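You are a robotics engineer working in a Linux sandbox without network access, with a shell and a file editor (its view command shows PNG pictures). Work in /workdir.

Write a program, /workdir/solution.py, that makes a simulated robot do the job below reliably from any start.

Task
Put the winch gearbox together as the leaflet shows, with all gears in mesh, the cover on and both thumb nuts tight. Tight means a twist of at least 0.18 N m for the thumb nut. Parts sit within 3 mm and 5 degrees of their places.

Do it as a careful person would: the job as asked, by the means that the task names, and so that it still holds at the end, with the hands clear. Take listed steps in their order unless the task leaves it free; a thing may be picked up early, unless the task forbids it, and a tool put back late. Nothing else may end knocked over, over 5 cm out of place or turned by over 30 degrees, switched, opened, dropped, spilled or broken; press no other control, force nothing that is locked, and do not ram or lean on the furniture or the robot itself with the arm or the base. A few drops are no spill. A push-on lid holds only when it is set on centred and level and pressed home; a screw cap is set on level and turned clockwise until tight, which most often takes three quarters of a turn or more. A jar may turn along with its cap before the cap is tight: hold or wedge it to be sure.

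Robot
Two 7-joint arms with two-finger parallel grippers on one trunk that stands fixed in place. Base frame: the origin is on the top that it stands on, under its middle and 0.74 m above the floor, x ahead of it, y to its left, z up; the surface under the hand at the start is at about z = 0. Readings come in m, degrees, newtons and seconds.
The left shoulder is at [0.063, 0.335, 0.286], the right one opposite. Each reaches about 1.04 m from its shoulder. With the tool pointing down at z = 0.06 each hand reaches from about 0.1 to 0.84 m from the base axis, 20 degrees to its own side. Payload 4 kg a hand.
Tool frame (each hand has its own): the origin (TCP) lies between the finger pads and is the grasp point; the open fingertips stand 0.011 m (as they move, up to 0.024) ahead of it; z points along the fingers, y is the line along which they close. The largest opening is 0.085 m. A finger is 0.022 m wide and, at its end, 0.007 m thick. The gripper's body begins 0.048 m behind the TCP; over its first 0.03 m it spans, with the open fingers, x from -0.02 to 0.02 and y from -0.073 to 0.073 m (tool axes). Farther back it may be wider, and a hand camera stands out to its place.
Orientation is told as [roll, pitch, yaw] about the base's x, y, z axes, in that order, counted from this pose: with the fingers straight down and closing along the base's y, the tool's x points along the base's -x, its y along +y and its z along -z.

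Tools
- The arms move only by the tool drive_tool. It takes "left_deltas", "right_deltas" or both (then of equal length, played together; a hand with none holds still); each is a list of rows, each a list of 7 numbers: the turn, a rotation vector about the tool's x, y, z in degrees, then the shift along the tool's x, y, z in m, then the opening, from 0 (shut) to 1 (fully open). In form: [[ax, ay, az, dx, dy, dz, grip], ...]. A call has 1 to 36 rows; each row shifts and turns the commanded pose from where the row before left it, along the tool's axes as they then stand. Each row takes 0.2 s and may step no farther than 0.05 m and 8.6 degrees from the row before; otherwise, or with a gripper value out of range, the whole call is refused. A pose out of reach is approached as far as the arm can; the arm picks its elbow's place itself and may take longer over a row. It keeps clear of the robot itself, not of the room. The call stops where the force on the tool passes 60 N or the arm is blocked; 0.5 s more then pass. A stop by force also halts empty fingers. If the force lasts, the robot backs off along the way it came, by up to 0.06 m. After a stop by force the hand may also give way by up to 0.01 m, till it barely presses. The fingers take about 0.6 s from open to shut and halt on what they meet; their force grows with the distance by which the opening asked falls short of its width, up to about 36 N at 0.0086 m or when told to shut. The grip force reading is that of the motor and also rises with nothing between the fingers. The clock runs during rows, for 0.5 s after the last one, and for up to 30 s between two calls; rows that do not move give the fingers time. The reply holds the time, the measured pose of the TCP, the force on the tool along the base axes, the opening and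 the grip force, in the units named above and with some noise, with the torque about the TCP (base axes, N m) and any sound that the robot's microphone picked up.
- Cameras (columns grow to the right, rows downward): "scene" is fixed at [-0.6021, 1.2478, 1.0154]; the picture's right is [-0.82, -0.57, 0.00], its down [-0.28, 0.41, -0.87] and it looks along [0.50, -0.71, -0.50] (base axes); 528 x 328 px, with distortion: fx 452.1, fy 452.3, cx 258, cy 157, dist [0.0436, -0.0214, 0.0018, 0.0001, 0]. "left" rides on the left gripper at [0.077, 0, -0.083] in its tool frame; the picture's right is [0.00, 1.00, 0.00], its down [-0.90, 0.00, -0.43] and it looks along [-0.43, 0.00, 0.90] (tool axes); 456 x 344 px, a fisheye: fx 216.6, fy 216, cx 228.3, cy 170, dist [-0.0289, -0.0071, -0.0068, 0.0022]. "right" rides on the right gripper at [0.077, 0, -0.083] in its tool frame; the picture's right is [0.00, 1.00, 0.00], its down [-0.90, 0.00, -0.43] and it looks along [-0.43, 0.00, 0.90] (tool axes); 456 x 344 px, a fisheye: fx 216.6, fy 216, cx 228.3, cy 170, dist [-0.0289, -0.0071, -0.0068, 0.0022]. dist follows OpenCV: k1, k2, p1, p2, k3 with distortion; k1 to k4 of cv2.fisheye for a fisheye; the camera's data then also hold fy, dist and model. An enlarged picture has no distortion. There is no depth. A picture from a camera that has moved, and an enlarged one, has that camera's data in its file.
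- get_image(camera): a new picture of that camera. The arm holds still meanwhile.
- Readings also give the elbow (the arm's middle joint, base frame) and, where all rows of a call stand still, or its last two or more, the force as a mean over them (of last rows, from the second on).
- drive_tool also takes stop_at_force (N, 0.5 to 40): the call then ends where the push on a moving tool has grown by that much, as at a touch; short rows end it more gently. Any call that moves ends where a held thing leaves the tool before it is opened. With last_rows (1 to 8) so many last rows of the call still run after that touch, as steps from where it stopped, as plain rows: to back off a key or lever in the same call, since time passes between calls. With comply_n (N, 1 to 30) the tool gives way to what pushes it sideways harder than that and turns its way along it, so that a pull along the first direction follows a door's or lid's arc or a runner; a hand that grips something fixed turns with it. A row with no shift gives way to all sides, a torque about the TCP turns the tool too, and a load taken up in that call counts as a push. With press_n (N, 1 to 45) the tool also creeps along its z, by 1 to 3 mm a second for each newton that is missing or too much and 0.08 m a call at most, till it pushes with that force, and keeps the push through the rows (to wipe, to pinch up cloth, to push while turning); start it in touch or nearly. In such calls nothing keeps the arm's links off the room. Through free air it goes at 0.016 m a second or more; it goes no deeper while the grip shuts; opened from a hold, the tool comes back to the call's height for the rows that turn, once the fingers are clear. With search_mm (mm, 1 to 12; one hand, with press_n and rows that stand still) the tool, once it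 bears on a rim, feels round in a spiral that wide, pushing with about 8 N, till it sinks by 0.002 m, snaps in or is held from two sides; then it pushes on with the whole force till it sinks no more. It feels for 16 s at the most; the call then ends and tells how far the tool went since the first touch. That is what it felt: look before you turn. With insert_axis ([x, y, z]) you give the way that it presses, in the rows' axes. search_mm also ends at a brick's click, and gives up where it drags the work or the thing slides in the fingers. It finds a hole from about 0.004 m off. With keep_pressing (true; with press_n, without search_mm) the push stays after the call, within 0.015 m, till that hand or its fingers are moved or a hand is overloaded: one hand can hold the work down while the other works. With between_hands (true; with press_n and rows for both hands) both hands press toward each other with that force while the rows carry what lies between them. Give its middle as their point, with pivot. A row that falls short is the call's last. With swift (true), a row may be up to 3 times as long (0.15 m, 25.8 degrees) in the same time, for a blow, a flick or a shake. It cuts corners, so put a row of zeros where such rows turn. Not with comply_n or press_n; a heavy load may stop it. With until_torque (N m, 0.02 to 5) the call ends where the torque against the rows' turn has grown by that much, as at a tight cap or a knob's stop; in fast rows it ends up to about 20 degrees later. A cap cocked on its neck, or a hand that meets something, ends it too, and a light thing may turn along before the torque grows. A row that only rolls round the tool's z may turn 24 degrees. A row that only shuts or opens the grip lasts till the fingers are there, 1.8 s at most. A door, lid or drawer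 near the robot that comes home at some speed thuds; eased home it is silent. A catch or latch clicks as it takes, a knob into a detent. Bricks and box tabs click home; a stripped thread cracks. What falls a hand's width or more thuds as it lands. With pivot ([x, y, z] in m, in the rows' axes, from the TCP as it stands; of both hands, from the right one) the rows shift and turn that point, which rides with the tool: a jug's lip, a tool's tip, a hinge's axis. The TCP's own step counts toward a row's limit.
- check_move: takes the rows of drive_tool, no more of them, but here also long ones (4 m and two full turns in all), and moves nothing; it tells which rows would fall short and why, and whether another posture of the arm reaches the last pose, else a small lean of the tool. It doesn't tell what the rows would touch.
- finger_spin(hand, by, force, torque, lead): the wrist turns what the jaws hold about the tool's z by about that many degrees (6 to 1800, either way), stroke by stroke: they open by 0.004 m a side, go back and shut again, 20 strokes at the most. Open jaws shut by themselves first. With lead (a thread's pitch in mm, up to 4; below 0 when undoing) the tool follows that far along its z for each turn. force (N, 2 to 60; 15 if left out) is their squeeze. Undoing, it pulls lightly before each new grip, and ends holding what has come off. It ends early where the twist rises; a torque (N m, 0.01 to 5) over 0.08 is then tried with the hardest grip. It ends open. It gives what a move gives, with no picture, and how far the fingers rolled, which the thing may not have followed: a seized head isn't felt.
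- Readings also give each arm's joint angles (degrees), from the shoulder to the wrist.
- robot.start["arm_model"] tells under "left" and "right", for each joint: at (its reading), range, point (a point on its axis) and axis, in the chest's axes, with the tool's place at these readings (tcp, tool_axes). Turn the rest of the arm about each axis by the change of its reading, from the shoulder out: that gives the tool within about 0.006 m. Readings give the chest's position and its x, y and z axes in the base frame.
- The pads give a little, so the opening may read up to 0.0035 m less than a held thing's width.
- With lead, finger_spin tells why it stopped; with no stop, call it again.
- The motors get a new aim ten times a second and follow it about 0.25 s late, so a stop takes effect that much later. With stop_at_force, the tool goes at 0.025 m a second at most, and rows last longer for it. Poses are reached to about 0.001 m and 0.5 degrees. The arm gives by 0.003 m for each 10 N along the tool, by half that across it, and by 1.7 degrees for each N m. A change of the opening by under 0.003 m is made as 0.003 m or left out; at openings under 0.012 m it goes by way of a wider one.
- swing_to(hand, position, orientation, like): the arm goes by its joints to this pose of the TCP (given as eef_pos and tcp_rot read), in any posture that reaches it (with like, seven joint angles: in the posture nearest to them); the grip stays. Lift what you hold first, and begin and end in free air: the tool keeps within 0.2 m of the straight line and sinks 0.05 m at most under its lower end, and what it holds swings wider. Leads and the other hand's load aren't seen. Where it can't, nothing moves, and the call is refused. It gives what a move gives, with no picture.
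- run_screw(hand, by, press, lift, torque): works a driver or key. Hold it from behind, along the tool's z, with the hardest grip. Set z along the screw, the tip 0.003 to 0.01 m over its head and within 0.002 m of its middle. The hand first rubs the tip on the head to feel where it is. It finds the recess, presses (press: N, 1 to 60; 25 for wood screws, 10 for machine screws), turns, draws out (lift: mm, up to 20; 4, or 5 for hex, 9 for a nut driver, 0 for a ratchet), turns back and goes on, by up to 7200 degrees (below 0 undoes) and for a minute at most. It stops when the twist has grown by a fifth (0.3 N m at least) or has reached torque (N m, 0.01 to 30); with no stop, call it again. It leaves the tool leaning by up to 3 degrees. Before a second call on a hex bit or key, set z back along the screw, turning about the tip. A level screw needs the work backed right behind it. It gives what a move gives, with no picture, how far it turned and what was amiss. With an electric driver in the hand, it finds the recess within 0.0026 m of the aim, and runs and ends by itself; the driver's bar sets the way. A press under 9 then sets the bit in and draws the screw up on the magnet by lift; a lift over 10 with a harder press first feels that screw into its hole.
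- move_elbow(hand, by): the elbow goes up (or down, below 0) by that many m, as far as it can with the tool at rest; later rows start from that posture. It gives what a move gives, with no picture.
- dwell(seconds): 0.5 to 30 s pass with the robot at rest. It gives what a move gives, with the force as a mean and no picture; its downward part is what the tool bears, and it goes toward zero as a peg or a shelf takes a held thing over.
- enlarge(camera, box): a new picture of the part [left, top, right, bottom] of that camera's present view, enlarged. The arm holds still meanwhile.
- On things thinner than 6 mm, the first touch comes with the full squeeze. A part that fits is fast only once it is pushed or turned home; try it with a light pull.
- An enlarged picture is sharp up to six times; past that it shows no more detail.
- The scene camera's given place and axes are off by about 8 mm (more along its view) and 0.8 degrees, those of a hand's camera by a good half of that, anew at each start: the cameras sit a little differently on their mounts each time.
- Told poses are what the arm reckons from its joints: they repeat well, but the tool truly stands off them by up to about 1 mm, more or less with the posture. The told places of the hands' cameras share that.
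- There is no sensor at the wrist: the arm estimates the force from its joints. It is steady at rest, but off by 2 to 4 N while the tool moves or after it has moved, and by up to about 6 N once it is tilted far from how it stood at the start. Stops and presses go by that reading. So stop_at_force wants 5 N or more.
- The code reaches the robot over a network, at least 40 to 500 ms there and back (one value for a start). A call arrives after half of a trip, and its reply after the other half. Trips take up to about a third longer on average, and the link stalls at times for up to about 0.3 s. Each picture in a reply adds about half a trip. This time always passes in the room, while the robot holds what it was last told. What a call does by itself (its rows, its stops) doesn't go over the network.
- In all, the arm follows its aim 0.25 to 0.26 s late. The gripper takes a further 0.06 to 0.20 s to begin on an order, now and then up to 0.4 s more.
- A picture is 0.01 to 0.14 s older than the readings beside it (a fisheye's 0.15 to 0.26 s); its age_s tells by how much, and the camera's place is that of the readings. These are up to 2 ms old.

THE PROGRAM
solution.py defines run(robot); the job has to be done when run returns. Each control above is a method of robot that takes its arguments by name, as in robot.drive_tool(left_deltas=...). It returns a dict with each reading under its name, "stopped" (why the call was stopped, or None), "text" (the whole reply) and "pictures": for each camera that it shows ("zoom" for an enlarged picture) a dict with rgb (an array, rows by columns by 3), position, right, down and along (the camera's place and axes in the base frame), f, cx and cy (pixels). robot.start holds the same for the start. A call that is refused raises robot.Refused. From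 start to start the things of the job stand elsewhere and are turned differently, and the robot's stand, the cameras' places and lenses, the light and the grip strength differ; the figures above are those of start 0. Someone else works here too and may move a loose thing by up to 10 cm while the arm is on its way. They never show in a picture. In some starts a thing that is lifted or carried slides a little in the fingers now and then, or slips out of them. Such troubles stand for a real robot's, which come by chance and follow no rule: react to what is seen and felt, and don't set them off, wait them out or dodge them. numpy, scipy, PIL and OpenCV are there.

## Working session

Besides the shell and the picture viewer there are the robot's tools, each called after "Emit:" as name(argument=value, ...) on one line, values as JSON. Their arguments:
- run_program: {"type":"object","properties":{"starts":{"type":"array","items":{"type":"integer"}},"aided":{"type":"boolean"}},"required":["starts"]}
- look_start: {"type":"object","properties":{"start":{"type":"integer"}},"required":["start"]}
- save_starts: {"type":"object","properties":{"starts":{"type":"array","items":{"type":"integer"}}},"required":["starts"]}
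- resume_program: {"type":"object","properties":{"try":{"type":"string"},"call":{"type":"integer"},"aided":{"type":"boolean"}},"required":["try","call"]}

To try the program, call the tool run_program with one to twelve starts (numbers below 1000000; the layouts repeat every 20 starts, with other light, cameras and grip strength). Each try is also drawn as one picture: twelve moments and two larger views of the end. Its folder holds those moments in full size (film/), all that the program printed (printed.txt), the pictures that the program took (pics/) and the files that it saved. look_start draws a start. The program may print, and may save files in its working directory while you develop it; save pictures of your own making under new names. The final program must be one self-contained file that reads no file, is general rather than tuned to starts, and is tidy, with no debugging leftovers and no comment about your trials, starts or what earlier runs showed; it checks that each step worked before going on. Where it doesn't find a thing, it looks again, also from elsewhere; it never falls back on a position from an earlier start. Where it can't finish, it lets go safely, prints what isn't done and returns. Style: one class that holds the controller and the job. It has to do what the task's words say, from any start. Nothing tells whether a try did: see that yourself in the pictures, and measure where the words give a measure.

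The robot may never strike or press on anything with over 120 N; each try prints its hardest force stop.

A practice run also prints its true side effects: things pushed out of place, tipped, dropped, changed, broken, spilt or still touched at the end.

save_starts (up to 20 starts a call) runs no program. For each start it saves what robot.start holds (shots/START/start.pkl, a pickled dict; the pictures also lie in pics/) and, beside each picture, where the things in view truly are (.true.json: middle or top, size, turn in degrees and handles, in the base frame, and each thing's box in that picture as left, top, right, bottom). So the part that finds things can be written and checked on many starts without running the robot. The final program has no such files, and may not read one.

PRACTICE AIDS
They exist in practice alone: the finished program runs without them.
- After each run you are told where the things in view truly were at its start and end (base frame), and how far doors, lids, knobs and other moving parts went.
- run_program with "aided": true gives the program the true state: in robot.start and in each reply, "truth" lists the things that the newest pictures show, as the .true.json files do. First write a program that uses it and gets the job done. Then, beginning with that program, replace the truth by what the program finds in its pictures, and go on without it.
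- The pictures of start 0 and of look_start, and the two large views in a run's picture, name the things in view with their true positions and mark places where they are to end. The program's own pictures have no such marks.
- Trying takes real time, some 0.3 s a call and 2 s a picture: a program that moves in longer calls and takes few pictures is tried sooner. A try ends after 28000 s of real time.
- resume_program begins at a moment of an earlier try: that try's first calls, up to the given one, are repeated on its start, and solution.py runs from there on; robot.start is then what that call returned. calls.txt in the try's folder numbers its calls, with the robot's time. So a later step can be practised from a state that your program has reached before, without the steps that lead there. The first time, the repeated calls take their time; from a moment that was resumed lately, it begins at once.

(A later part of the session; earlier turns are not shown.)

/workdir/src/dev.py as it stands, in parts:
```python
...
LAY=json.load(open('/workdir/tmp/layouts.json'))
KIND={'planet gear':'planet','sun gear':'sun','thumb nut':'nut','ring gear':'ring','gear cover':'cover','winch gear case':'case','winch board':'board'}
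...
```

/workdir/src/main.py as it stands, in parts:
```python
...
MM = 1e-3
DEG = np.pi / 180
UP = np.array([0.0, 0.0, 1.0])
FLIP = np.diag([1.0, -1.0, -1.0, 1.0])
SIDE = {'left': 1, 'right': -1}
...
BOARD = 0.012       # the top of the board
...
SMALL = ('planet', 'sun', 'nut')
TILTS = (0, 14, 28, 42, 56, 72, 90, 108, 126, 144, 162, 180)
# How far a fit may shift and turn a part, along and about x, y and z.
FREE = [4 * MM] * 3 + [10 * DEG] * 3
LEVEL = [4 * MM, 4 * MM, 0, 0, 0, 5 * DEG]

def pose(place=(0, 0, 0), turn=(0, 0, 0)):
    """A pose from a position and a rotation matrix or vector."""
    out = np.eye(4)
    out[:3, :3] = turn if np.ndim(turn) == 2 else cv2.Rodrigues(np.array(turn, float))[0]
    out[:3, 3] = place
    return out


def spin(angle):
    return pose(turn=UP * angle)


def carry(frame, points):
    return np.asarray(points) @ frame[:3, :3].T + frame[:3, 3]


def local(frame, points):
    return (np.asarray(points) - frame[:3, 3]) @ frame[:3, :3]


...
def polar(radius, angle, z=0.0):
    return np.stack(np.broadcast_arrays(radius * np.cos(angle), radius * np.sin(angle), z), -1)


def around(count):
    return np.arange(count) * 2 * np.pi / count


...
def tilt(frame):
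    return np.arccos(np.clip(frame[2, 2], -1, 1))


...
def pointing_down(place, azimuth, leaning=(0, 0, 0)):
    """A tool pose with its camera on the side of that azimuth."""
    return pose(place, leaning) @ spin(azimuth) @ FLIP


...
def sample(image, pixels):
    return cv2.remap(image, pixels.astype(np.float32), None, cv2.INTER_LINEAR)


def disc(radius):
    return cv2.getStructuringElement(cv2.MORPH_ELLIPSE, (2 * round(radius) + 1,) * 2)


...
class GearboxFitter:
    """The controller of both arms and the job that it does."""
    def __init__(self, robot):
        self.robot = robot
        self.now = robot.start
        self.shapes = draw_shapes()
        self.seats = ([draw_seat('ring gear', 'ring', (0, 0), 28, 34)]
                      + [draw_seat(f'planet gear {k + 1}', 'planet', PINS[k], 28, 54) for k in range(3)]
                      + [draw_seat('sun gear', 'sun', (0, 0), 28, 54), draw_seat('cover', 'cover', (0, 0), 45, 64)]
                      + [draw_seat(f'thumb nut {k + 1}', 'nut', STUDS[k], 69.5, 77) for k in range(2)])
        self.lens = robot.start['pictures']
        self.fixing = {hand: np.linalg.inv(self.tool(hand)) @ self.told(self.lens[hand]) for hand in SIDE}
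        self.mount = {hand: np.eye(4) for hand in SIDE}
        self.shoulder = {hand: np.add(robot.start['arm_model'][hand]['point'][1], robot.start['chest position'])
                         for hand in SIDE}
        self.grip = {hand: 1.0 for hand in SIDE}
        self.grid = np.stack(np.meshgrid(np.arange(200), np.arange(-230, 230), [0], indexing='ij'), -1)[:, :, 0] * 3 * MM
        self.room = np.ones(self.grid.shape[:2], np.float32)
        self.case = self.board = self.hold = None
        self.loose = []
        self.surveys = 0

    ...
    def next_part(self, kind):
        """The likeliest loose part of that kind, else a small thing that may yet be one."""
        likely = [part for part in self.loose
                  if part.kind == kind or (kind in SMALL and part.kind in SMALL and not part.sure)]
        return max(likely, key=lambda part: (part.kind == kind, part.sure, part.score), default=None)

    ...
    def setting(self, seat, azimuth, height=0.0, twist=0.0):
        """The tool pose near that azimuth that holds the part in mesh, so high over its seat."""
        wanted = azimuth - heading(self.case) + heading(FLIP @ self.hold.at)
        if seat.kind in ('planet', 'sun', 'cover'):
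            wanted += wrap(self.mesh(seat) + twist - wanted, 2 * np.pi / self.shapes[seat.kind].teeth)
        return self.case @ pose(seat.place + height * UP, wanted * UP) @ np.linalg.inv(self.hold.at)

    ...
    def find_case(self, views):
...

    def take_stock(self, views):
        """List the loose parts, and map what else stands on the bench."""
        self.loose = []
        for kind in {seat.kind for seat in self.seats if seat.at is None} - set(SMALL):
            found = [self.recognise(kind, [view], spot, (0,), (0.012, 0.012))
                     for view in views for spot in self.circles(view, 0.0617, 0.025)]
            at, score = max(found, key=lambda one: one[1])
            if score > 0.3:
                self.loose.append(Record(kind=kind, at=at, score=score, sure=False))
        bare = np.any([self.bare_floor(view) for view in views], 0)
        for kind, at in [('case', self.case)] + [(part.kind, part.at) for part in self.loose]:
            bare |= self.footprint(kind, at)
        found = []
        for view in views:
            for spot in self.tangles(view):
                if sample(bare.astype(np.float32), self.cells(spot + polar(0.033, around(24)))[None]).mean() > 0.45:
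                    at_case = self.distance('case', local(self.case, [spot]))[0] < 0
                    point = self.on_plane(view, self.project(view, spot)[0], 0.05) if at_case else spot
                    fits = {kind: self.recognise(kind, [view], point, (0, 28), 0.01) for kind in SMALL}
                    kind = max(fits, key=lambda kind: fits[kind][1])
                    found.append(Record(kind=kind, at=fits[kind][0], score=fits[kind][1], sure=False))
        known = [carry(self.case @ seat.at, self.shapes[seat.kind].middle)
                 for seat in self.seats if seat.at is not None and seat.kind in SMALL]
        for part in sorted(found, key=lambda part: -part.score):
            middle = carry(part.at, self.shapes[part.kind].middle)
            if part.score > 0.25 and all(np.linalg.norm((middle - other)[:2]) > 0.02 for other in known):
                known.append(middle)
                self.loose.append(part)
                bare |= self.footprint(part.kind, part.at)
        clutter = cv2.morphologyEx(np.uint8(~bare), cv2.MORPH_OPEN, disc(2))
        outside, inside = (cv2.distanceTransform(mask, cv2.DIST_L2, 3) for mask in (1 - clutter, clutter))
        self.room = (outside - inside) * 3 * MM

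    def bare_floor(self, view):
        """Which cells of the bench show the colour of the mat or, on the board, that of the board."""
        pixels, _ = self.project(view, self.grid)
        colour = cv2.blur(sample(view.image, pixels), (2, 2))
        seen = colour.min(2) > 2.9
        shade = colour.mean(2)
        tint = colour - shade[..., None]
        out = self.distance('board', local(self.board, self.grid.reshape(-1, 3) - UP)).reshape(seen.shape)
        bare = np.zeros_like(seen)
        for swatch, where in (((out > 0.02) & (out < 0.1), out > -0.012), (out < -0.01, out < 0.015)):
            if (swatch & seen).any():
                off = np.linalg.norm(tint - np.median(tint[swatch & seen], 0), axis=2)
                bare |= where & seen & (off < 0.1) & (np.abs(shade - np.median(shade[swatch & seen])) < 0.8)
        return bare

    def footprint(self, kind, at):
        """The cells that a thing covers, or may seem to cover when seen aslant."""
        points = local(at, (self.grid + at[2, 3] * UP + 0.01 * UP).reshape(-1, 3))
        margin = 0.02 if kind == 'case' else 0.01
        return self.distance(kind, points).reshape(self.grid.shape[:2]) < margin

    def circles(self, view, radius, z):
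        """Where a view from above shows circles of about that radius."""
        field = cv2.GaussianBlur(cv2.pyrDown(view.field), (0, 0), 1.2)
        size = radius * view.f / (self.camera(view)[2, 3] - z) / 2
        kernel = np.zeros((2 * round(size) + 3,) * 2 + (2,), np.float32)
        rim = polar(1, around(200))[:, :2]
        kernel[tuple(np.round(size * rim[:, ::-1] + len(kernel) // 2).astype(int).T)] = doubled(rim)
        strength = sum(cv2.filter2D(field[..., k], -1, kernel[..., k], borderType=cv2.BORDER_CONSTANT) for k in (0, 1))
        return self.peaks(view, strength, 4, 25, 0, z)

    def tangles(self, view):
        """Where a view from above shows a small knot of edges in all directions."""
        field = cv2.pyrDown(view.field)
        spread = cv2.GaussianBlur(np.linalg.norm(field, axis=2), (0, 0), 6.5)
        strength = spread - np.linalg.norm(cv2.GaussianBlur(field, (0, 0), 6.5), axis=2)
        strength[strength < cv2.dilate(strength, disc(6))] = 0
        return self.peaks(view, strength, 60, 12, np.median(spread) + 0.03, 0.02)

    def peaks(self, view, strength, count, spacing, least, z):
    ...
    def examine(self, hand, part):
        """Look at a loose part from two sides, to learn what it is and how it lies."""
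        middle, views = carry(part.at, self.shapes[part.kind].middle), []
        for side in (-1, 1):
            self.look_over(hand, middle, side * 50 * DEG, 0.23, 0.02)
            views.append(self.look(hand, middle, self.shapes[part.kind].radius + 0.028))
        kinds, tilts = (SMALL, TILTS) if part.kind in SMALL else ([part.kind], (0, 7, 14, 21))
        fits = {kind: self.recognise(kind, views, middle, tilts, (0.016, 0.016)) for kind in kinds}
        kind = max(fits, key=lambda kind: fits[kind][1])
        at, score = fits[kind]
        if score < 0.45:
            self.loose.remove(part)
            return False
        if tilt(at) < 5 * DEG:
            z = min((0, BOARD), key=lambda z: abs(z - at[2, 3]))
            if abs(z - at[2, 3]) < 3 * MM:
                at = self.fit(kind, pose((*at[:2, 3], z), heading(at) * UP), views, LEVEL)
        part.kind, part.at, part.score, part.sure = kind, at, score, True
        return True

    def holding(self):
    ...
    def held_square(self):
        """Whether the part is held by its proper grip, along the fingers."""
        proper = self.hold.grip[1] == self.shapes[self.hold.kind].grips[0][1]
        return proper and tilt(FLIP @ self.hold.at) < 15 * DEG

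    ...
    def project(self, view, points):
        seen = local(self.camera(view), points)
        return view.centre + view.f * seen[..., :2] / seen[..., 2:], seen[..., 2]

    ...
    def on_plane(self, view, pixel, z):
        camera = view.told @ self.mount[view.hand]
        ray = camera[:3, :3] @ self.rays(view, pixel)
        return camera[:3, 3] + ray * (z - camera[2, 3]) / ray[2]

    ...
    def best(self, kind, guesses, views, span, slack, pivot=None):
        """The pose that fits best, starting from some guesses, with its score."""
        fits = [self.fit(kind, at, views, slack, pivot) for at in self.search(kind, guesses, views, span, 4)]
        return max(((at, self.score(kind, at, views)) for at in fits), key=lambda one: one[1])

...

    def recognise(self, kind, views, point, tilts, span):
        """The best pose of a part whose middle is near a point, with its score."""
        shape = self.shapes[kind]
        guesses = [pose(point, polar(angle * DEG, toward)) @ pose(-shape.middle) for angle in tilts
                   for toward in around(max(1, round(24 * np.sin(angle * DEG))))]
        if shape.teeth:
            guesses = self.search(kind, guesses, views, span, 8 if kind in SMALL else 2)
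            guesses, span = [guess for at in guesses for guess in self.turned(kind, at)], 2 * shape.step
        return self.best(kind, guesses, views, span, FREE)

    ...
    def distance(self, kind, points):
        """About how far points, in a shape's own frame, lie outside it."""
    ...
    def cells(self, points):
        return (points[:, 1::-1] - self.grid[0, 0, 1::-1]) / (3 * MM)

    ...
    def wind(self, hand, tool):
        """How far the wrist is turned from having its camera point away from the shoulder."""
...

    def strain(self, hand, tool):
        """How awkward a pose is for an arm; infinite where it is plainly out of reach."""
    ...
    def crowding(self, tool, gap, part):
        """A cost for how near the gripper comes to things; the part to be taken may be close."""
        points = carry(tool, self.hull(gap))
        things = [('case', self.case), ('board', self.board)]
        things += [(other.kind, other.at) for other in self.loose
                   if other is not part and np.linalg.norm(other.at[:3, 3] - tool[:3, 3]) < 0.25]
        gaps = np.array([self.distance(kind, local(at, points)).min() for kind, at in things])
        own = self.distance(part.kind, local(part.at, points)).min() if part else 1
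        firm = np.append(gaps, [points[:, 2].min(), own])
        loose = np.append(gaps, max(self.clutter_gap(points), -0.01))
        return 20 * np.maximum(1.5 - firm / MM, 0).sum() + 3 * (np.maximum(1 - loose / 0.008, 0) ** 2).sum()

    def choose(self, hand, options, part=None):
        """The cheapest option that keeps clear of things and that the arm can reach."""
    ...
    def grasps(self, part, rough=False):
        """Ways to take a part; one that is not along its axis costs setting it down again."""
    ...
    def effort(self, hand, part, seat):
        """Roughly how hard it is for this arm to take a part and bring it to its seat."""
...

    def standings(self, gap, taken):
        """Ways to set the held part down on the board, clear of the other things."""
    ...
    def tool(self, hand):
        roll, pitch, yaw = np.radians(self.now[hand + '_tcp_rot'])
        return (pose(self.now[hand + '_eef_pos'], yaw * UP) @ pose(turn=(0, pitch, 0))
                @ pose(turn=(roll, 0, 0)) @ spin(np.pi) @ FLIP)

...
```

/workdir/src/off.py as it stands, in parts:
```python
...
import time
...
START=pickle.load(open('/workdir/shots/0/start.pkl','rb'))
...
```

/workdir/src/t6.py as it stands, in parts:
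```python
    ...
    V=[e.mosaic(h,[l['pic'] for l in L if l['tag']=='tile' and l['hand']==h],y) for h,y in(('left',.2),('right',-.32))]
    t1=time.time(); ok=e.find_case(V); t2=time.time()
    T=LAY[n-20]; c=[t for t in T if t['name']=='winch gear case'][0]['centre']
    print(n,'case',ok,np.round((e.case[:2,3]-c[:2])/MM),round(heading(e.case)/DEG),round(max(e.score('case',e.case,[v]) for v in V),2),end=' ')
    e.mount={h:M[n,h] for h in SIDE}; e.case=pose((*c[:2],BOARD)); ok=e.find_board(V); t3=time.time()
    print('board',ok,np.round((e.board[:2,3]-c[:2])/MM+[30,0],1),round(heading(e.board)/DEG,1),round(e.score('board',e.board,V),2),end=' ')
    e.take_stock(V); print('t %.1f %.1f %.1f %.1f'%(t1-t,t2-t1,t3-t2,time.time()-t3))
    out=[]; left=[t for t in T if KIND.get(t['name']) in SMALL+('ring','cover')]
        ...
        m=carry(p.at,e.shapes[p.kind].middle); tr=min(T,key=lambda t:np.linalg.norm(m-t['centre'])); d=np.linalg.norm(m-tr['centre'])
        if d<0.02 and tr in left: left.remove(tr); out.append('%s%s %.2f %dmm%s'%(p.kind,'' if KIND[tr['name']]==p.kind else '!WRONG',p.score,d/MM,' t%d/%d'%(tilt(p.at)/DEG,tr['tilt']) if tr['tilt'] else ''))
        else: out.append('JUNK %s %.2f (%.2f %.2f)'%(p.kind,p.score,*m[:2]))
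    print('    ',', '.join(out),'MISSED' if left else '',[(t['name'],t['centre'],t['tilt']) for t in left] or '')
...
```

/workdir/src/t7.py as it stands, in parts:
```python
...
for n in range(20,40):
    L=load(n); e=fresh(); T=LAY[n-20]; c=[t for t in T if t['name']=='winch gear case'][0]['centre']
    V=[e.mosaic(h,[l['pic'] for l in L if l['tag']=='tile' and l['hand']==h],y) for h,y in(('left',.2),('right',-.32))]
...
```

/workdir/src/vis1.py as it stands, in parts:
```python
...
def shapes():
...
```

```bash
cd /workdir/src; python3 - <<'E'
s=open('main.py').read()
a=s.index('    def take_stock('); b=s.index('    def bare_floor(')
s=s[:a]+'''    def take_stock(self, views):
        """List the loose parts, and map what else stands on the bench."""
        wanted = [seat.kind for seat in self.seats if seat.at is None]
        self.loose = []
        for kind in set(wanted) - set(SMALL):
            found = [self.recognise(kind, [view], spot, (0,), (0.012, 0.012))
                     for view in views for spot in self.circles(view, 0.0617, 0.025)]
            at, score = max(found, key=lambda one: one[1])
            if score > 0.3:
                self.loose.append(Record(kind=kind, at=at, score=score, sure=False))
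        large = [('case', self.case)] + [(part.kind, part.at) for part in self.loose]
        self.bare = np.any([self.bare_floor(view) for view in views], 0)
        for kind, at in large:
            self.claim(kind, at)
        apart, on_top = [], []
        for view in views:
            for spot in self.tangles(view):
                alone = sample(np.float32(self.bare), self.cells(spot + polar(0.033, around(24)))[None]).mean()
                if min(self.distance(kind, local(at, [spot]))[0] for kind, at in large) < 0.012:
                    on_top.append((view, self.on_plane(view, self.project(view, spot)[0], 0.055), 0.4))
                elif alone > 0.55:
                    apart.append((view, spot, alone))
        self.list_small(apart, SMALL)
        clear = [part.kind for part in self.loose if part.score > 0.4]
        self.list_small(on_top, [kind for kind in SMALL if clear.count(kind) < wanted.count(kind)])

    def list_small(self, spots, kinds):
        """Add what the spots most look like to the loose parts; only the planets are of brass."""
        found = []
        for view, spot, trust in spots:
            red, _, blue = sample(view.image, self.project(view, spot + polar(0.01, around(24)))[0][None])[0].T
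            brass = np.percentile(red - blue, 70) > 0.35
            for kind in kinds:
                if (kind == 'planet') == brass:
                    at, score = self.recognise(kind, [view], spot, (0, 28), 0.012)
                    found.append(Record(kind=kind, at=at, score=score * trust, sure=False))
        for part in sorted(found, key=lambda part: -part.score):
            known = [other.at for other in self.loose if other.kind in SMALL]
            known += [self.case @ seat.at for seat in self.seats if seat.at is not None and seat.kind in SMALL]
            if part.score > 0.15 and all(np.linalg.norm((part.at - at)[:2, 3]) > 0.02 for at in known):
                self.loose.append(part)

'''+s[b:]
a=s.index('    def footprint('); b=s.index('    def circles(')
s=s[:a]+'''    def claim(self, kind, at):
        """Strike a known thing from the map, and work out how far each cell lies from the rest."""
        points = local(at, (self.grid + (at[2, 3] + 0.01) * UP).reshape(-1, 3))
        self.bare |= self.distance(kind, points).reshape(self.bare.shape) < (0.02 if kind == 'case' else 0.011)
        clutter = cv2.morphologyEx(np.uint8(~self.bare), cv2.MORPH_OPEN, disc(2))
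        outside, inside = (cv2.distanceTransform(mask, cv2.DIST_L2, 3) for mask in (1 - clutter, clutter))
        self.room = (outside - inside) * 3 * MM

'''+s[b:]
s=s.replace("self.case = self.board = self.hold = None","self.case = self.board = self.bare = self.hold = None")
s=s.replace("return self.peaks(view, strength, 60, 12, np.median(spread) + 0.03, 0.02)","return self.peaks(view, strength, 60, 15, np.median(spread) + 0.15, 0.02)")
s=s.replace("return self.peaks(view, strength, 4, 25, 0, z)","return self.peaks(view, strength, 3, 25, 0.4 * strength.max(), z)")
s=s.replace("        part.kind, part.at, part.score, part.sure = kind, at, score, True\n","        part.kind, part.at, part.score, part.sure = kind, at, score, True\n        self.claim(kind, at)\n")
s=s.replace("if other is not part and np.linalg.norm(other.at[:3, 3] - tool[:3, 3]) < 0.25]","if other is not part and other.score > 0.4 and np.linalg.norm((other.at - tool)[:3, 3]) < 0.25]")
open('main.py','w').write(s)
E
python3 -m cProfile -o /tmp/p.out t6.py 20 26 >/dev/null; python3 -c "
import pstats; pstats.Stats('/tmp/p.out').sort_stats('tottime').print_stats(14)" | tail -20 | cut -c1-150; python3 t6.py $(seq 20 39)
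```

```text
   Ordered by: internal time
   List reduced from 1243 to 14 due to restriction <14>

   ncalls  tottime  percall  cumtime  percall filename:lineno(function)
     7510    4.195    0.001   15.925    0.002 /workdir/src/main.py:820(edges)
      184    3.536    0.019   15.020    0.082 /workdir/src/main.py:905(search)
     7510    2.332    0.000    4.492    0.001 /workdir/src/main.py:807(hidden)
     2856    2.321    0.001   10.705    0.004 /workdir/src/main.py:854(match)
     2808    1.887    0.001    6.211    0.002 /workdir/src/main.py:875(adjust)
    56630    1.721    0.000    1.721    0.000 {method 'reduce' of 'numpy.ufunc' objects}
        4    1.457    0.364    3.400    0.850 /workdir/src/main.py:750(mosaic)
    30040    1.062    0.000    1.062    0.000 /workdir/src/main.py:816(<genexpr>)
       24    0.943    0.039    0.943    0.039 {warpPerspective}
     7629    0.917    0.000    0.917    0.000 {remap}
    20957    0.856    0.000    0.871    0.000 /workdir/src/main.py:44(carry)
       24    0.808    0.034    0.808    0.034 {filter2D}
    15513    0.748    0.000    1.260    0.000 /workdir/src/main.py:790(project)


20 case True [ 1. -6.] 0 0.72 board True [1.4 1.7] 0.0 0.8 t 2.8 4.8 0.5 9.8
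     ring 0.81 1mm, cover 0.85 5mm, nut 0.76 12mm, planet 0.74 4mm, sun 0.65 5mm, planet 0.65 1mm, planet 0.64 5mm, nut 0.44 11mm t30/54, JUNK nut 0.30 (0.44 -0.40), JUNK nut 0.29 (0.20 -0.40), JUNK nut 0.29 (0.20 0.31), JUNK nut 0.28 (0.44 0.31), JUNK nut 0.28 (0.21 0.44), JUNK nut 0.28 (0.20 0.39), JUNK nut 0.22 (0.32 0.37), JUNK nut 0.22 (0.51 -0.29), JUNK nut 0.19 (0.49 0.08), JUNK planet 0.18 (0.47 -0.59), JUNK nut 0.16 (0.08 0.01), JUNK nut 0.16 (0.29 0.39)  
21 case True [  2. -11.] 0 0.77 board True [0.2 0. ] 0.1 0.8 t 1.4 5.6 0.6 11.5
     ring 0.80 0mm, cover 0.89 3mm, nut 0.78 1mm, planet 0.68 3mm, nut 0.66 11mm, sun 0.64 5mm, planet 0.62 4mm, planet 0.61 5mm, JUNK nut 0.39 (0.09 0.01), JUNK nut 0.34 (0.43 -0.45), JUNK nut 0.33 (0.20 0.39), JUNK nut 0.32 (0.19 0.26), JUNK nut 0.30 (0.19 -0.45), JUNK nut 0.29 (0.20 0.36), JUNK nut 0.28 (0.28 0.28), JUNK nut 0.27 (0.35 0.28), JUNK nut 0.25 (0.43 0.26), JUNK sun 0.25 (0.34 0.01), JUNK planet 0.21 (0.46 -0.65), JUNK nut 0.19 (0.29 0.33), JUNK nut 0.19 (0.32 0.32), JUNK nut 0.19 (0.30 0.32), JUNK nut 0.16 (0.49 -0.26)  
22 case True [1. 2.] 0 0.8 board True [0.2 0.6] 0.1 0.8 t 1.6 4.6 0.4 12.1
     ring 0.78 2mm, cover 0.84 1mm, nut 0.85 4mm, planet 0.62 5mm, planet 0.57 2mm, sun 0.50 2mm t25/28, JUNK nut 0.45 (0.09 0.01), planet 0.37 0mm t25/28, JUNK nut 0.31 (0.43 0.31), JUNK nut 0.30 (0.44 -0.40), JUNK nut 0.29 (0.20 0.44), JUNK nut 0.28 (0.35 0.08), nut 0.28 18mm, JUNK nut 0.27 (0.19 0.30), JUNK nut 0.26 (0.21 0.39), JUNK nut 0.24 (0.20 0.41), JUNK nut 0.22 (0.32 0.37), JUNK planet 0.21 (0.46 -0.59), JUNK nut 0.18 (0.29 0.38), JUNK nut 0.17 (0.48 0.07), JUNK nut 0.17 (0.33 0.47)  
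23 case True [4. 1.] 0 0.83 board True [-0.2  0.5] -0.1 0.81 t 1.7 4.6 0.4 12.3
     ring 0.82 2mm, cover 0.85 6mm, nut 0.86 4mm, nut 0.77 12mm, planet 0.68 3mm, planet 0.64 4mm, planet 0.61 0mm, sun 0.58 1mm t27/30, JUNK nut 0.57 (0.46 -0.59), JUNK nut 0.51 (0.09 0.01), JUNK nut 0.30 (0.21 0.44), JUNK nut 0.29 (0.19 -0.40), JUNK nut 0.29 (0.19 0.31), JUNK nut 0.29 (0.43 -0.40), JUNK nut 0.27 (0.20 0.40), JUNK nut 0.26 (0.35 0.33), JUNK nut 0.25 (0.28 0.33), JUNK nut 0.23 (0.35 0.07), JUNK nut 0.23 (0.32 0.37), JUNK nut 0.23 (0.17 -0.24), JUNK nut 0.20 (0.48 0.15), JUNK nut 0.18 (0.33 0.48), JUNK sun 0.16 (0.45 0.14), JUNK nut 0.15 (0.48 -0.24)  
24 case True [-7.  6.] 0 0.81 board True [ 0.1 -0.7] 0.1 0.76 t 1.1 4.5 0.5 8.1
     ring 0.81 3mm, cover 0.80 3mm, nut 0.83 16mm, nut 0.81 2mm, planet 0.71 5mm, planet 0.62 5mm, planet 0.50 2mm t24/26, sun 0.49 4mm, JUNK nut 0.32 (0.20 0.34), JUNK nut 0.30 (0.19 0.21), JUNK nut 0.30 (0.09 0.01), JUNK nut 0.26 (0.43 -0.50), JUNK nut 0.25 (0.20 0.30), JUNK nut 0.24 (0.28 0.23), JUNK nut 0.23 (0.33 0.28), JUNK nut 0.22 (0.29 0.28), JUNK nut 0.21 (0.48 -0.00)  
25 case True [-0. -2.] 0 0.73 board True [2.1 0.8] 0.2 0.82 t 1.3 3.9 0.4 9.3
     ring 0.79 3mm, cover 0.81 5mm, nut 0.79 1mm, nut 0.75 18mm, planet 0.66 4mm, planet 0.63 1mm, planet 0.56 5mm, sun 0.45 6mm, JUNK nut 0.41 (0.09 0.01), JUNK nut 0.31 (0.44 -0.40), JUNK nut 0.30 (0.20 -0.41), JUNK nut 0.29 (0.34 0.07), JUNK nut 0.29 (0.20 0.44), JUNK nut 0.29 (0.19 0.31), JUNK nut 0.28 (0.20 0.39), JUNK nut 0.25 (0.20 0.41), JUNK nut 0.24 (0.32 0.37), JUNK planet 0.21 (0.47 -0.59), JUNK nut 0.21 (0.35 0.31), JUNK nut 0.17 (0.49 -0.24)  
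26 case True [6. 6.] 0 0.86 board True [0.8 1.5] 0.1 0.8 t 1.4 4.4 0.5 11.0
     ring 0.80 0mm, cover 0.88 3mm, nut 0.90 3mm, nut 0.86 17mm, planet 0.66 0mm, JUNK nut 0.61 (0.46 -0.54), sun 0.54 3mm, planet 0.49 3mm, planet 0.43 1mm t22/23, JUNK nut 0.41 (0.09 0.01), JUNK nut 0.31 (0.43 -0.36), JUNK nut 0.30 (0.43 0.35), JUNK nut 0.29 (0.20 0.49), JUNK nut 0.28 (0.20 -0.36), JUNK nut 0.28 (0.19 0.44), JUNK nut 0.28 (0.31 0.38), JUNK nut 0.26 (0.50 0.23), JUNK nut 0.24 (0.20 0.35), JUNK nut 0.23 (0.32 0.42), JUNK nut 0.17 (0.48 -0.17), JUNK planet 0.17 (0.17 -0.50)  
27 case True [-1. -6.] 0 0.76 board True [-1.4 -0.8] 0.0 0.79 t 1.7 5.2 0.4 11.5
     ring 0.80 2mm, cover 0.84 1mm, nut 0.71 2mm, nut 0.68 11mm, sun 0.63 4mm, planet 0.60 5mm, planet 0.56 6mm, planet 0.51 1mm, JUNK nut 0.46 (0.46 -0.65), JUNK nut 0.46 (0.09 0.01), JUNK nut 0.30 (0.21 0.39), JUNK nut 0.29 (0.19 0.26), JUNK nut 0.29 (0.34 0.01), JUNK nut 0.28 (0.43 -0.46), JUNK nut 0.28 (0.20 0.36), JUNK nut 0.27 (0.28 0.28), JUNK nut 0.20 (0.48 0.11), JUNK nut 0.18 (0.29 0.33), JUNK nut 0.18 (0.32 0.34), JUNK nut 0.17 (0.31 0.43), JUNK nut 0.16 (0.47 -0.29), JUNK sun 0.15 (0.45 -0.63), JUNK nut 0.15 (0.07 -0.00)  
28 case True [3. 4.] 0 0.84 board True [0.9 1.2] 0.1 0.85 t 1.2 4.2 0.4 13.6
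     ring 0.80 2mm, cover 0.86 3mm, nut 0.76 12mm, nut 0.73 2mm, planet 0.58 4mm, sun 0.57 5mm, planet 0.57 1mm, JUNK nut 0.51 (0.09 0.01), JUNK nut 0.48 (0.46 -0.59), planet 0.47 2mm t27/29, JUNK nut 0.38 (0.10 -0.01), JUNK nut 0.34 (0.21 0.44), JUNK nut 0.31 (0.35 0.33), JUNK nut 0.30 (0.44 -0.40), JUNK nut 0.30 (0.20 0.41), JUNK nut 0.29 (0.19 0.31), JUNK nut 0.29 (0.21 0.39), JUNK nut 0.28 (0.20 -0.40), JUNK nut 0.28 (0.43 0.31), JUNK nut 0.24 (0.36 0.07), JUNK nut 0.24 (0.28 0.33), JUNK nut 0.24 (0.48 0.14), JUNK nut 0.24 (0.33 0.37), JUNK nut 0.20 (0.33 0.48), JUNK nut 0.19 (0.20 0.14), JUNK nut 0.19 (0.50 -0.23), JUNK nut 0.18 (0.44 -0.55), JUNK nut 0.18 (0.29 0.39), JUNK nut 0.16 (0.31 0.49), JUNK sun 0.15 (0.18 0.37), JUNK planet 0.15 (0.17 -0.55)  
29 case True [15.  3.] -1 0.68 board True [1.4 1.3] 0.2 0.76 t 1.5 4.6 0.4 9.3
     ring 0.80 2mm, cover 0.85 2mm, nut 0.77 11mm, planet 0.76 3mm, nut 0.73 15mm, sun 0.61 4mm, planet 0.38 2mm t21/20, planet 0.36 4mm t27/28, JUNK nut 0.35 (0.24 -0.12), JUNK nut 0.31 (0.34 -0.04), JUNK nut 0.30 (0.19 0.21), JUNK nut 0.30 (0.09 0.01), JUNK nut 0.30 (0.21 0.34), JUNK nut 0.28 (0.44 -0.50), JUNK nut 0.24 (0.28 0.23), JUNK nut 0.24 (0.33 0.28), JUNK nut 0.21 (0.29 0.28), JUNK nut 0.20 (0.48 0.00), JUNK nut 0.20 (0.20 0.28), JUNK nut 0.19 (0.20 0.32), JUNK nut 0.18 (0.07 0.02)  
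30 case True [0. 2.] 0 0.61 board True [ 0.5 -0.3] -0.2 0.81 t 1.4 4.1 0.6 9.4
     ring 0.81 3mm, cover 0.83 3mm, nut 0.81 4mm, planet 0.69 2mm, planet 0.65 1mm, planet 0.62 7mm, sun 0.56 6mm, nut 0.54 11mm t10/54, JUNK nut 0.43 (0.10 0.01), JUNK nut 0.31 (0.20 0.30), JUNK nut 0.31 (0.43 0.21), JUNK nut 0.31 (0.21 0.34), JUNK nut 0.31 (0.20 0.21), JUNK nut 0.28 (0.43 -0.50), JUNK sun 0.27 (0.17 -0.00), JUNK nut 0.25 (0.36 0.23), JUNK nut 0.23 (0.28 0.23), JUNK nut 0.22 (0.29 0.28), JUNK nut 0.21 (0.33 0.28), JUNK nut 0.19 (0.49 0.05), JUNK nut 0.19 (0.51 -0.35), JUNK nut 0.17 (0.31 0.38)  
31 case True [ 0. -1.] 0 0.8 board True [ 0.6 -0. ] -0.0 0.84 t 1.2 5.0 0.5 11.3
     ring 0.84 1mm, cover 0.85 4mm, nut 0.86 3mm, nut 0.79 16mm, planet 0.67 1mm, sun 0.62 3mm, planet 0.59 0mm, JUNK nut 0.58 (0.41 -0.54), planet 0.45 1mm t27/29, JUNK nut 0.32 (0.10 -0.02), JUNK nut 0.32 (0.39 -0.36), JUNK nut 0.30 (0.39 0.35), JUNK nut 0.28 (0.27 0.43), JUNK nut 0.24 (0.12 -0.30), JUNK nut 0.24 (0.14 0.44), JUNK nut 0.23 (0.15 0.35), JUNK nut 0.22 (0.16 0.49), JUNK nut 0.20 (0.08 0.01), JUNK nut 0.20 (0.15 0.46), JUNK nut 0.19 (0.43 0.16), JUNK nut 0.18 (0.08 -0.01), JUNK planet 0.18 (0.12 -0.50)  
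32 case True [-5. -3.] 0 0.69 board True [-0.9  0.2] -0.1 0.8 t 1.8 5.1 0.4 8.9
     ring 0.82 4mm, cover 0.87 2mm, nut 0.78 5mm, planet 0.75 2mm, nut 0.75 5mm, planet 0.72 4mm, planet 0.62 1mm, sun 0.56 3mm, JUNK nut 0.46 (0.09 0.02), JUNK nut 0.33 (0.21 0.34), JUNK nut 0.31 (0.43 0.21), JUNK nut 0.30 (0.43 -0.50), JUNK nut 0.26 (0.20 0.30), JUNK nut 0.24 (0.33 0.28), JUNK nut 0.20 (0.28 0.23), JUNK nut 0.20 (0.48 0.12), JUNK nut 0.19 (0.31 0.38), JUNK sun 0.17 (0.46 0.11), JUNK nut 0.15 (0.32 0.18)  
33 case True [-5.  0.] 0 0.83 board True [ 1.5 -1.6] -0.3 0.87 t 1.3 5.3 0.4 10.9
     ring 0.79 4mm, cover 0.84 3mm, nut 0.82 11mm, nut 0.81 3mm, planet 0.66 4mm, planet 0.65 6mm, sun 0.48 5mm, planet 0.45 6mm t20/19, JUNK nut 0.42 (0.10 0.01), JUNK nut 0.34 (0.21 0.34), JUNK nut 0.31 (0.20 0.21), JUNK nut 0.31 (0.20 0.30), JUNK nut 0.30 (0.44 0.21), JUNK nut 0.29 (0.43 -0.50), JUNK nut 0.27 (0.28 0.23), JUNK nut 0.26 (0.35 0.23), JUNK nut 0.24 (0.20 -0.50), JUNK nut 0.23 (0.29 0.28), JUNK nut 0.21 (0.33 0.28), JUNK nut 0.18 (0.49 0.07), JUNK nut 0.17 (0.31 0.38), JUNK nut 0.15 (0.48 -0.32)  
34 case True [ -5. -10.] 0 0.61 board True [ 0.7 -2. ] -0.4 0.85 t 1.7 4.2 0.4 8.2
     ring 0.80 4mm, cover 0.82 3mm, nut 0.83 3mm, nut 0.75 3mm, planet 0.69 3mm, planet 0.61 5mm, planet 0.51 3mm t25/27, sun 0.50 5mm, JUNK nut 0.44 (0.09 0.02), JUNK nut 0.32 (0.44 0.20), JUNK nut 0.31 (0.21 0.34), JUNK nut 0.31 (0.20 0.21), JUNK nut 0.30 (0.43 -0.51), JUNK nut 0.26 (0.20 0.29), JUNK nut 0.23 (0.29 0.28), JUNK nut 0.23 (0.48 -0.07), JUNK nut 0.22 (0.28 0.23), JUNK nut 0.19 (0.33 0.28), JUNK nut 0.17 (0.31 0.38), JUNK sun 0.17 (0.45 -0.07)  
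35 case True [-8. -1.] 1 0.82 board True [1.4 0.7] 0.1 0.89 t 1.4 4.0 0.5 14.3
     ring 0.79 2mm, cover 0.89 3mm, nut 0.88 4mm, nut 0.87 4mm, planet 0.74 2mm, planet 0.60 4mm, planet 0.55 7mm, nut!WRONG 0.33 9mm t22/26, JUNK nut 0.31 (0.44 -0.50), JUNK nut 0.31 (0.19 0.21), JUNK nut 0.30 (0.43 0.21), JUNK nut 0.30 (0.21 0.34), JUNK nut 0.29 (0.20 -0.11), JUNK nut 0.29 (0.09 0.02), JUNK nut 0.25 (0.20 0.31), JUNK nut 0.21 (0.29 0.28), JUNK nut 0.20 (0.48 0.03), JUNK nut 0.20 (0.32 0.28), JUNK nut 0.19 (0.08 0.00), JUNK sun 0.17 (0.22 -0.14), JUNK nut 0.16 (0.28 0.38)  
36 case True [ 7. 10.] 0 0.82 board True [ 1.1 -2.4] -0.1 0.82 t 2.1 5.4 0.4 12.5
     ring 0.79 4mm, cover 0.86 3mm, nut 0.86 6mm, nut 0.80 1mm, planet 0.66 3mm, planet 0.65 8mm, planet 0.54 6mm, sun 0.50 5mm, JUNK nut 0.43 (0.09 0.01), JUNK nut 0.32 (0.16 0.34), JUNK nut 0.31 (0.15 0.30), JUNK nut 0.29 (0.39 -0.50), JUNK nut 0.29 (0.15 0.21), JUNK nut 0.29 (0.39 0.21), JUNK nut 0.23 (0.31 0.23), JUNK nut 0.22 (0.12 -0.37), JUNK nut 0.22 (0.28 0.28), JUNK nut 0.21 (0.12 -0.30), JUNK nut 0.21 (0.45 0.06), JUNK nut 0.20 (0.24 0.28), JUNK nut 0.18 (0.45 -0.34), JUNK nut 0.18 (0.26 0.38), JUNK sun 0.17 (0.45 -0.35), JUNK nut 0.16 (0.25 0.25)  
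37 case True [ 6. -2.] 0 0.77 board True [1.3 0.7] 0.0 0.83 t 1.4 4.0 0.4 9.8
     ring 0.80 3mm, cover 0.88 2mm, nut 0.82 13mm t24/26, nut 0.82 4mm, planet 0.70 4mm, JUNK nut 0.60 (0.46 -0.59), planet 0.56 6mm, sun 0.50 4mm, JUNK nut 0.47 (0.35 0.08), planet 0.42 1mm t24/26, JUNK nut 0.42 (0.10 -0.01), JUNK nut 0.30 (0.20 -0.41), JUNK nut 0.30 (0.44 -0.41), JUNK nut 0.29 (0.17 0.01), JUNK nut 0.28 (0.20 0.44), JUNK nut 0.27 (0.20 0.41), JUNK nut 0.22 (0.32 0.37), JUNK nut 0.22 (0.50 0.16), JUNK sun 0.20 (0.17 -0.21), JUNK nut 0.18 (0.08 0.01), JUNK nut 0.16 (0.47 -0.24), JUNK planet 0.16 (0.17 -0.55)  
38 case True [ 3. -6.] 1 0.64 board True [1.2 0.6] 0.1 0.86 t 1.5 4.1 0.4 8.6
     ring 0.78 2mm, cover 0.84 3mm, nut 0.79 17mm, nut 0.73 17mm t1/180, sun 0.59 2mm, planet 0.55 1mm t15/17, planet 0.48 1mm t25/26, planet 0.34 3mm t26/27, JUNK nut 0.32 (0.15 0.29), JUNK nut 0.30 (0.39 0.16), JUNK nut 0.30 (0.15 0.26), JUNK nut 0.28 (0.15 0.16), JUNK nut 0.26 (0.45 -0.02), JUNK nut 0.24 (0.12 0.04), JUNK nut 0.20 (0.27 0.23), JUNK nut 0.19 (0.26 0.33), JUNK planet 0.19 (0.12 0.08), JUNK nut 0.18 (0.08 0.02), JUNK nut 0.16 (0.06 0.08)  
39 case True [4. 1.] 0 0.81 board True [-0.1  2.5] -0.1 0.77 t 1.6 4.7 0.7 12.3
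     ring 0.78 4mm, cover 0.86 3mm, nut 0.80 11mm, nut 0.78 0mm, sun 0.69 5mm, nut!WRONG 0.62 7mm, planet 0.58 6mm, JUNK nut 0.50 (0.09 0.01), planet 0.42 1mm t27/30, JUNK nut 0.33 (0.20 0.30), JUNK nut 0.32 (0.20 0.34), JUNK nut 0.28 (0.43 -0.50), JUNK nut 0.27 (0.19 0.21), JUNK nut 0.24 (0.19 -0.50), JUNK nut 0.24 (0.33 0.28), JUNK nut 0.23 (0.36 0.23), JUNK nut 0.22 (0.29 0.28), JUNK nut 0.21 (0.33 0.37), JUNK nut 0.21 (0.48 0.03), JUNK nut 0.20 (0.16 -0.00), JUNK nut 0.19 (0.50 -0.36), JUNK nut 0.19 (0.08 -0.00), JUNK nut 0.18 (0.17 0.11), JUNK nut 0.16 (0.08 0.45), JUNK sun 0.15 (0.45 0.03)  
```

```bash
cd /workdir/src; python3 - <<'E'
s=open('main.py').read()
a=s.index('        apart, on_top = [], []'); b=s.index('        for part in sorted(found, key=lambda part: -part.score):')
s=s[:a]+'''        apart, on_top = [], []
        for view in views:
            for spot in self.tangles(view):
                alone = sample(np.float32(self.bare), self.cells(spot + polar(0.033, around(24)))[None]).mean()
                if min(self.distance(kind, local(at, [spot]))[0] for kind, at in large) < 0.012:
                    on_top.append((view, spot, 0.045, 0.4))
                elif alone > 0.55:
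                    floor = BOARD * (self.distance('board', local(self.board, [spot - UP]))[0] < 0)
                    apart.append((view, spot, floor, alone))
        self.list_small(apart, SMALL)
        clear = [part.kind for part in self.loose if part.score > 0.33]
        self.list_small(on_top, [kind for kind in SMALL if clear.count(kind) < wanted.count(kind)])

    def list_small(self, spots, kinds):
        """Add what the spots most look like to the loose parts; only the planets are of brass."""
        found = []
        for view, spot, floor, trust in spots:
            rings = spot + polar(np.arange(1, 31, 2)[:, None] * MM, around(36))
            colours = sample(view.image, self.project(view, rings)[0])
            dark = colours[:8].mean(2).min() < np.median(colours[-2:]) - 0.6
            brass = (colours[3:8, :, 0] - colours[3:8, :, 2]).mean() > 0.2
            for kind in kinds:
                if dark and (kind == 'planet') == brass:
                    point = self.on_plane(view, self.project(view, spot)[0], floor + self.shapes[kind].middle[2])
                    at, score = self.recognise(kind, [view], point, (0, 28), 0.012, MM)
                    found.append(Record(kind=kind, at=at, score=score * trust, sure=False))
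'''+s[b:]
s=s.replace("def recognise(self, kind, views, point, tilts, span):","def recognise(self, kind, views, point, tilts, span, depth=4 * MM):")
s=s.replace("return self.best(kind, guesses, views, span, FREE)","return self.best(kind, guesses, views, span, [4 * MM, 4 * MM, depth] + [10 * DEG] * 3)")
s=s.replace('''# How far a fit may shift and turn a part, along and about x, y and z.
FREE = [4 * MM] * 3 + [10 * DEG] * 3
LEVEL''','''# A slack tells how far a fit may shift and turn a shape, along and about x, y and z.
LEVEL''')
s=s.replace("other.score > 0.4 and","other.score > 0.33 and")
s=s.replace("on_top.append((view, spot, 0.045, 0.4))","on_top.append((view, spot, 0.045, 0.33))")
open('main.py','w').write(s)
t=open('t6.py').read()
t=t.replace("ok=e.find_case(V); t2","ok=1; t2").replace("    print(n,'case'","    0 and print(n,'case'").replace("    print('board'","    0 and print('board'").replace("print('t %.1f %.1f %.1f %.1f'%(t1-t,t2-t1,t3-t2,time.time()-t3))","print(n,'%.1fs'%(time.time()-t3),end='')")
t=t.replace("left.remove(tr); out.append(","left.remove(tr); (d>0.007 or p.score<0.5 or KIND[tr['name']]!=p.kind) and out.append(").replace("'JUNK %s %.2f (%.2f %.2f)'%(p.kind,p.score,*m[:2])","'J%.2f'%p.score+('(%.2f %.2f)'%tuple(m[:2]) if p.score>.33 else '')")
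open('t6.py','w').write(t)
E
python3 t6.py $(seq 20 39)
```

```text
20 6.9s     nut 0.44 4mm t29/54, J0.30, J0.28, J0.23, J0.22, J0.22, J0.17, J0.16  
21 7.1s     J0.36(0.20 0.40), J0.30, J0.20, J0.19, J0.19, J0.18, J0.16, J0.16  
22 9.1s     sun 0.51 7mm t25/28, planet 0.36 8mm t25/28, J0.29, J0.28, nut 0.28 18mm, J0.27, J0.25, J0.24, J0.22, J0.20, J0.18, J0.18  
23 7.8s     sun 0.58 8mm t27/30, J0.55(0.46 -0.60), J0.31, J0.27, J0.24, J0.24, J0.24, J0.19, J0.16  
24 5.7s     planet 0.49 7mm t24/26, J0.31, J0.27, J0.23, J0.22, J0.16, J0.15  
25 7.2s     nut 0.77 13mm, planet 0.58 13mm, sun 0.45 3mm, J0.30, J0.27, J0.25, J0.24, J0.21, J0.19, J0.17, J0.16  
26 7.1s     J0.60(0.47 -0.54), planet 0.48 1mm, planet 0.43 7mm t23/23, J0.28, J0.28, J0.27, J0.22, J0.20  
27 7.1s     planet 0.61 12mm, J0.31, J0.27, J0.23, J0.20, J0.19, J0.18, J0.17  
28 8.2s     planet 0.47 9mm t27/29, J0.34(0.20 0.45), J0.30, J0.30, J0.28, J0.25, J0.24, J0.23, J0.20, J0.19, J0.19, J0.18  
29 7.1s     planet 0.38 6mm t21/20, planet 0.37 9mm t28/28, J0.36(0.24 -0.12), J0.31, J0.30, J0.24, J0.21, J0.21, J0.18, J0.18  
30 6.0s     J0.33(0.20 0.34), J0.31, J0.23, J0.22, J0.20  
31 9.2s     sun 0.62 13mm, J0.59(0.41 -0.54), planet 0.45 9mm t29/29, J0.27, J0.23, J0.23, J0.22, J0.19, J0.16, J0.16, J0.16  
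32 5.4s     planet 0.60 13mm, J0.32, J0.27, J0.24  
33 6.5s     nut 0.84 16mm, sun 0.49 1mm, planet 0.43 6mm t23/19, J0.34(0.20 0.34), J0.32, J0.23, J0.22  
34 6.0s     planet 0.50 7mm t24/27, J0.31, J0.28, J0.27, J0.23, J0.19  
35 10.8s     nut!WRONG 0.32 9mm t22/26, J0.31, J0.26, J0.23, J0.22, J0.17, J0.15  
36 7.1s     J0.36(0.15 0.34), J0.22, J0.22, J0.21, J0.21, J0.19, J0.18, J0.17, J0.15  
37 7.6s     J0.61(0.47 -0.60), sun 0.49 1mm, J0.47(0.35 0.08), planet 0.42 8mm t28/26, J0.30, J0.29, J0.29, J0.22, J0.21, J0.20  
38 6.1s     planet 0.50 7mm t6/26, J0.34(0.15 0.29), planet 0.33 7mm t26/27, J0.30, J0.18, J0.15  
39 7.1s     planet 0.43 8mm t26/30, J0.32, J0.32, J0.24, J0.23, J0.23, J0.19  
```

```bash
cd /workdir/src; sed -i 's/self.recognise(kind, views, middle, tilts, (0.016, 0.016))/self.recognise(kind, views, middle, tilts, (0.018, 0.018))/; s/self.shapes\[part.kind\].radius + 0.028))/self.shapes[part.kind].radius + 0.03))/' main.py
cat > t8.py <<'E'
from off import *
class Fake:
    start=START
    def check_move(s,**k):
        for r in list(k.values())[0]: assert len(r)==7
        return {}
def put(e,h,tool):
    from scipy.spatial.transform import Rotation as R
    e.now=dict(e.now); e.now[h+'_eef_pos']=tool[:3,3]; e.now[h+'_tcp_rot']=R.from_matrix(tool[:3,:3]@np.diag([-1,1,-1])).as_euler('xyz',degrees=True)
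    assert np.allclose(e.tool(h),tool,atol=1e-6)
for n in map(int,sys.argv[1:]):
    e=GearboxFitter(Fake()); T=LAY[n]; c=[t for t in T if t['name']=='winch gear case'][0]['centre']
    e.case=pose((*c[:2],BOARD)); e.board=pose((c[0]-.03,c[1],0))
    for t in T:
        k=KIND.get(t['name'])
        if k in SMALL+('ring','cover'):
            p=np.array(t['centre']); q=local(e.board,p); out=np.array([np.sign(q[0]),0,0]) if abs(q[0])-.135>abs(q[1])-.37 else np.array([0,np.sign(q[1]),0])
            at=pose(p,np.cross(UP,out)*t['tilt']*DEG)@spin(t['yaw']*DEG)@pose(-e.shapes[k].middle)
            e.loose.append(Record(kind=k,at=at,score=1,sure=True))
    for seat in e.seats:
        part=e.next_part(seat.kind); t0=time.time(); ef={h:e.effort(h,part,seat) for h in SIDE}; h=min(ef,key=ef.get); t1=time.time()
        put(e,h,pointing_down((.3,SIDE[h]*.2,.23),0))
        g=e.choose(h,e.grasps(part),part); t2=time.time(); e.loose.remove(part)
        if not g: print(n,seat.name,'NO GRASP',ef); continue
        e.hold=Record(hand=h,kind=part.kind,grip=g.grip,at=np.linalg.inv(g.tool)@part.at); put(e,h,pose(.13*UP)@g.tool)
        s='%d %-6s (%.2f %.2f) t%d %s eff %.1f/%.1f cost %.1f+%.1f+%.1f lean %d tau %d wind %d w%d'%(n,seat.kind,*part.at[:2,3],tilt(part.at)/DEG,h[0],ef['left'],ef['right'],g.cost,e.strain(h,g.tool),e.crowding(g.tool,g.gap,part),tilt(g.tool@FLIP)/DEG,tilt(FLIP@e.hold.at)/DEG,e.wind(h,g.tool)/DEG,g.grip[1]/MM)
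        if e.held_square():
            p=e.choose(h,[Record(cost=0,gap=g.grip[1]+.007,tool=e.setting(seat,a),azimuth=a) for a in around(36)])
            s+=' | put '+('NONE' if not p else '%.1f+%.1f az %d'%(e.strain(h,p.tool),e.crowding(p.tool,p.gap,None),p.azimuth/DEG))
        else:
            p=e.choose(h,e.standings(g.grip[1]+.012,[]))
            s+=' | down '+('NONE' if not p else '%.1f+%.1f+%.1f (%.2f %.2f) lean %d rest %d drop %.1f'%(p.cost,e.strain(h,p.tool),e.crowding(p.tool,p.gap,None),*p.tool[:2,3],tilt(p.tool@FLIP)/DEG,tilt(p.tool@e.hold.at)/DEG,p.drop/MM))
        if len(sys.argv)<4 or g.cost>0.5 or 'NONE' in s or e.crowding(g.tool,g.gap,part)>2: print(s,'%.1f %.1f %.1fs'%(t1-t0,t2-t1,time.time()-t2))
        seat.at=pose(seat.place,UP*(np.pi/2)); solids=e.shapes[seat.kind].solids.copy(); solids[:,:2]=carry(seat.at,solids[:,:3]*[1,1,0])[:,:2]; solids[:,4:]+=seat.place[2]; e.shapes['case'].solids=np.vstack([e.shapes['case'].solids,solids])
E
python3 t8.py 18; python3 t8.py $(seq 0 17) 19
```

```text
Traceback (most recent call last):
  File "/workdir/src/t8.py", line 23, in <module>
    g=e.choose(h,e.grasps(part),part); t2=time.time(); e.loose.remove(part)
  File "/workdir/src/main.py", line 1033, in choose
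    if self.reachable(hand, tool):
       ~~~~~~~~~~~~~~^^^^^^^^^^^^
  File "/workdir/src/main.py", line 1146, in reachable
    rows = self.rows(hand, self.route(hand, goal @ pose(-0.045 * UP)) + [goal], 0.08, 30 * DEG, 0)
                           ~~~~~~~~~~^^^^^^^^^^^^^^^^^^^^^^^^^^^^^^^^
  File "/workdir/src/main.py", line 1143, in route
    return [up] * (up[2, 3] > self.tool(hand)[2, 3]) + [over] * (over[2, 3] > goal[2, 3]) + [goal]
           ~~~~~^~~~~~~~~~~~~~~~~~~~~~~~~~~~~~~~~~~~
TypeError: can't multiply sequence by non-int of type 'numpy.bool'
Traceback (most recent call last):
  File "/workdir/src/t8.py", line 23, in <module>
    g=e.choose(h,e.grasps(part),part); t2=time.time(); e.loose.remove(part)
  File "/workdir/src/main.py", line 1033, in choose
    if self.reachable(hand, tool):
       ~~~~~~~~~~~~~~^^^^^^^^^^^^
  File "/workdir/src/main.py", line 1146, in reachable
    rows = self.rows(hand, self.route(hand, goal @ pose(-0.045 * UP)) + [goal], 0.08, 30 * DEG, 0)
                           ~~~~~~~~~~^^^^^^^^^^^^^^^^^^^^^^^^^^^^^^^^
  File "/workdir/src/main.py", line 1143, in route
    return [up] * (up[2, 3] > self.tool(hand)[2, 3]) + [over] * (over[2, 3] > goal[2, 3]) + [goal]
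           ~~~~~^~~~~~~~~~~~~~~~~~~~~~~~~~~~~~~~~~~~
TypeError: can't multiply sequence by non-int of type 'numpy.bool'
```

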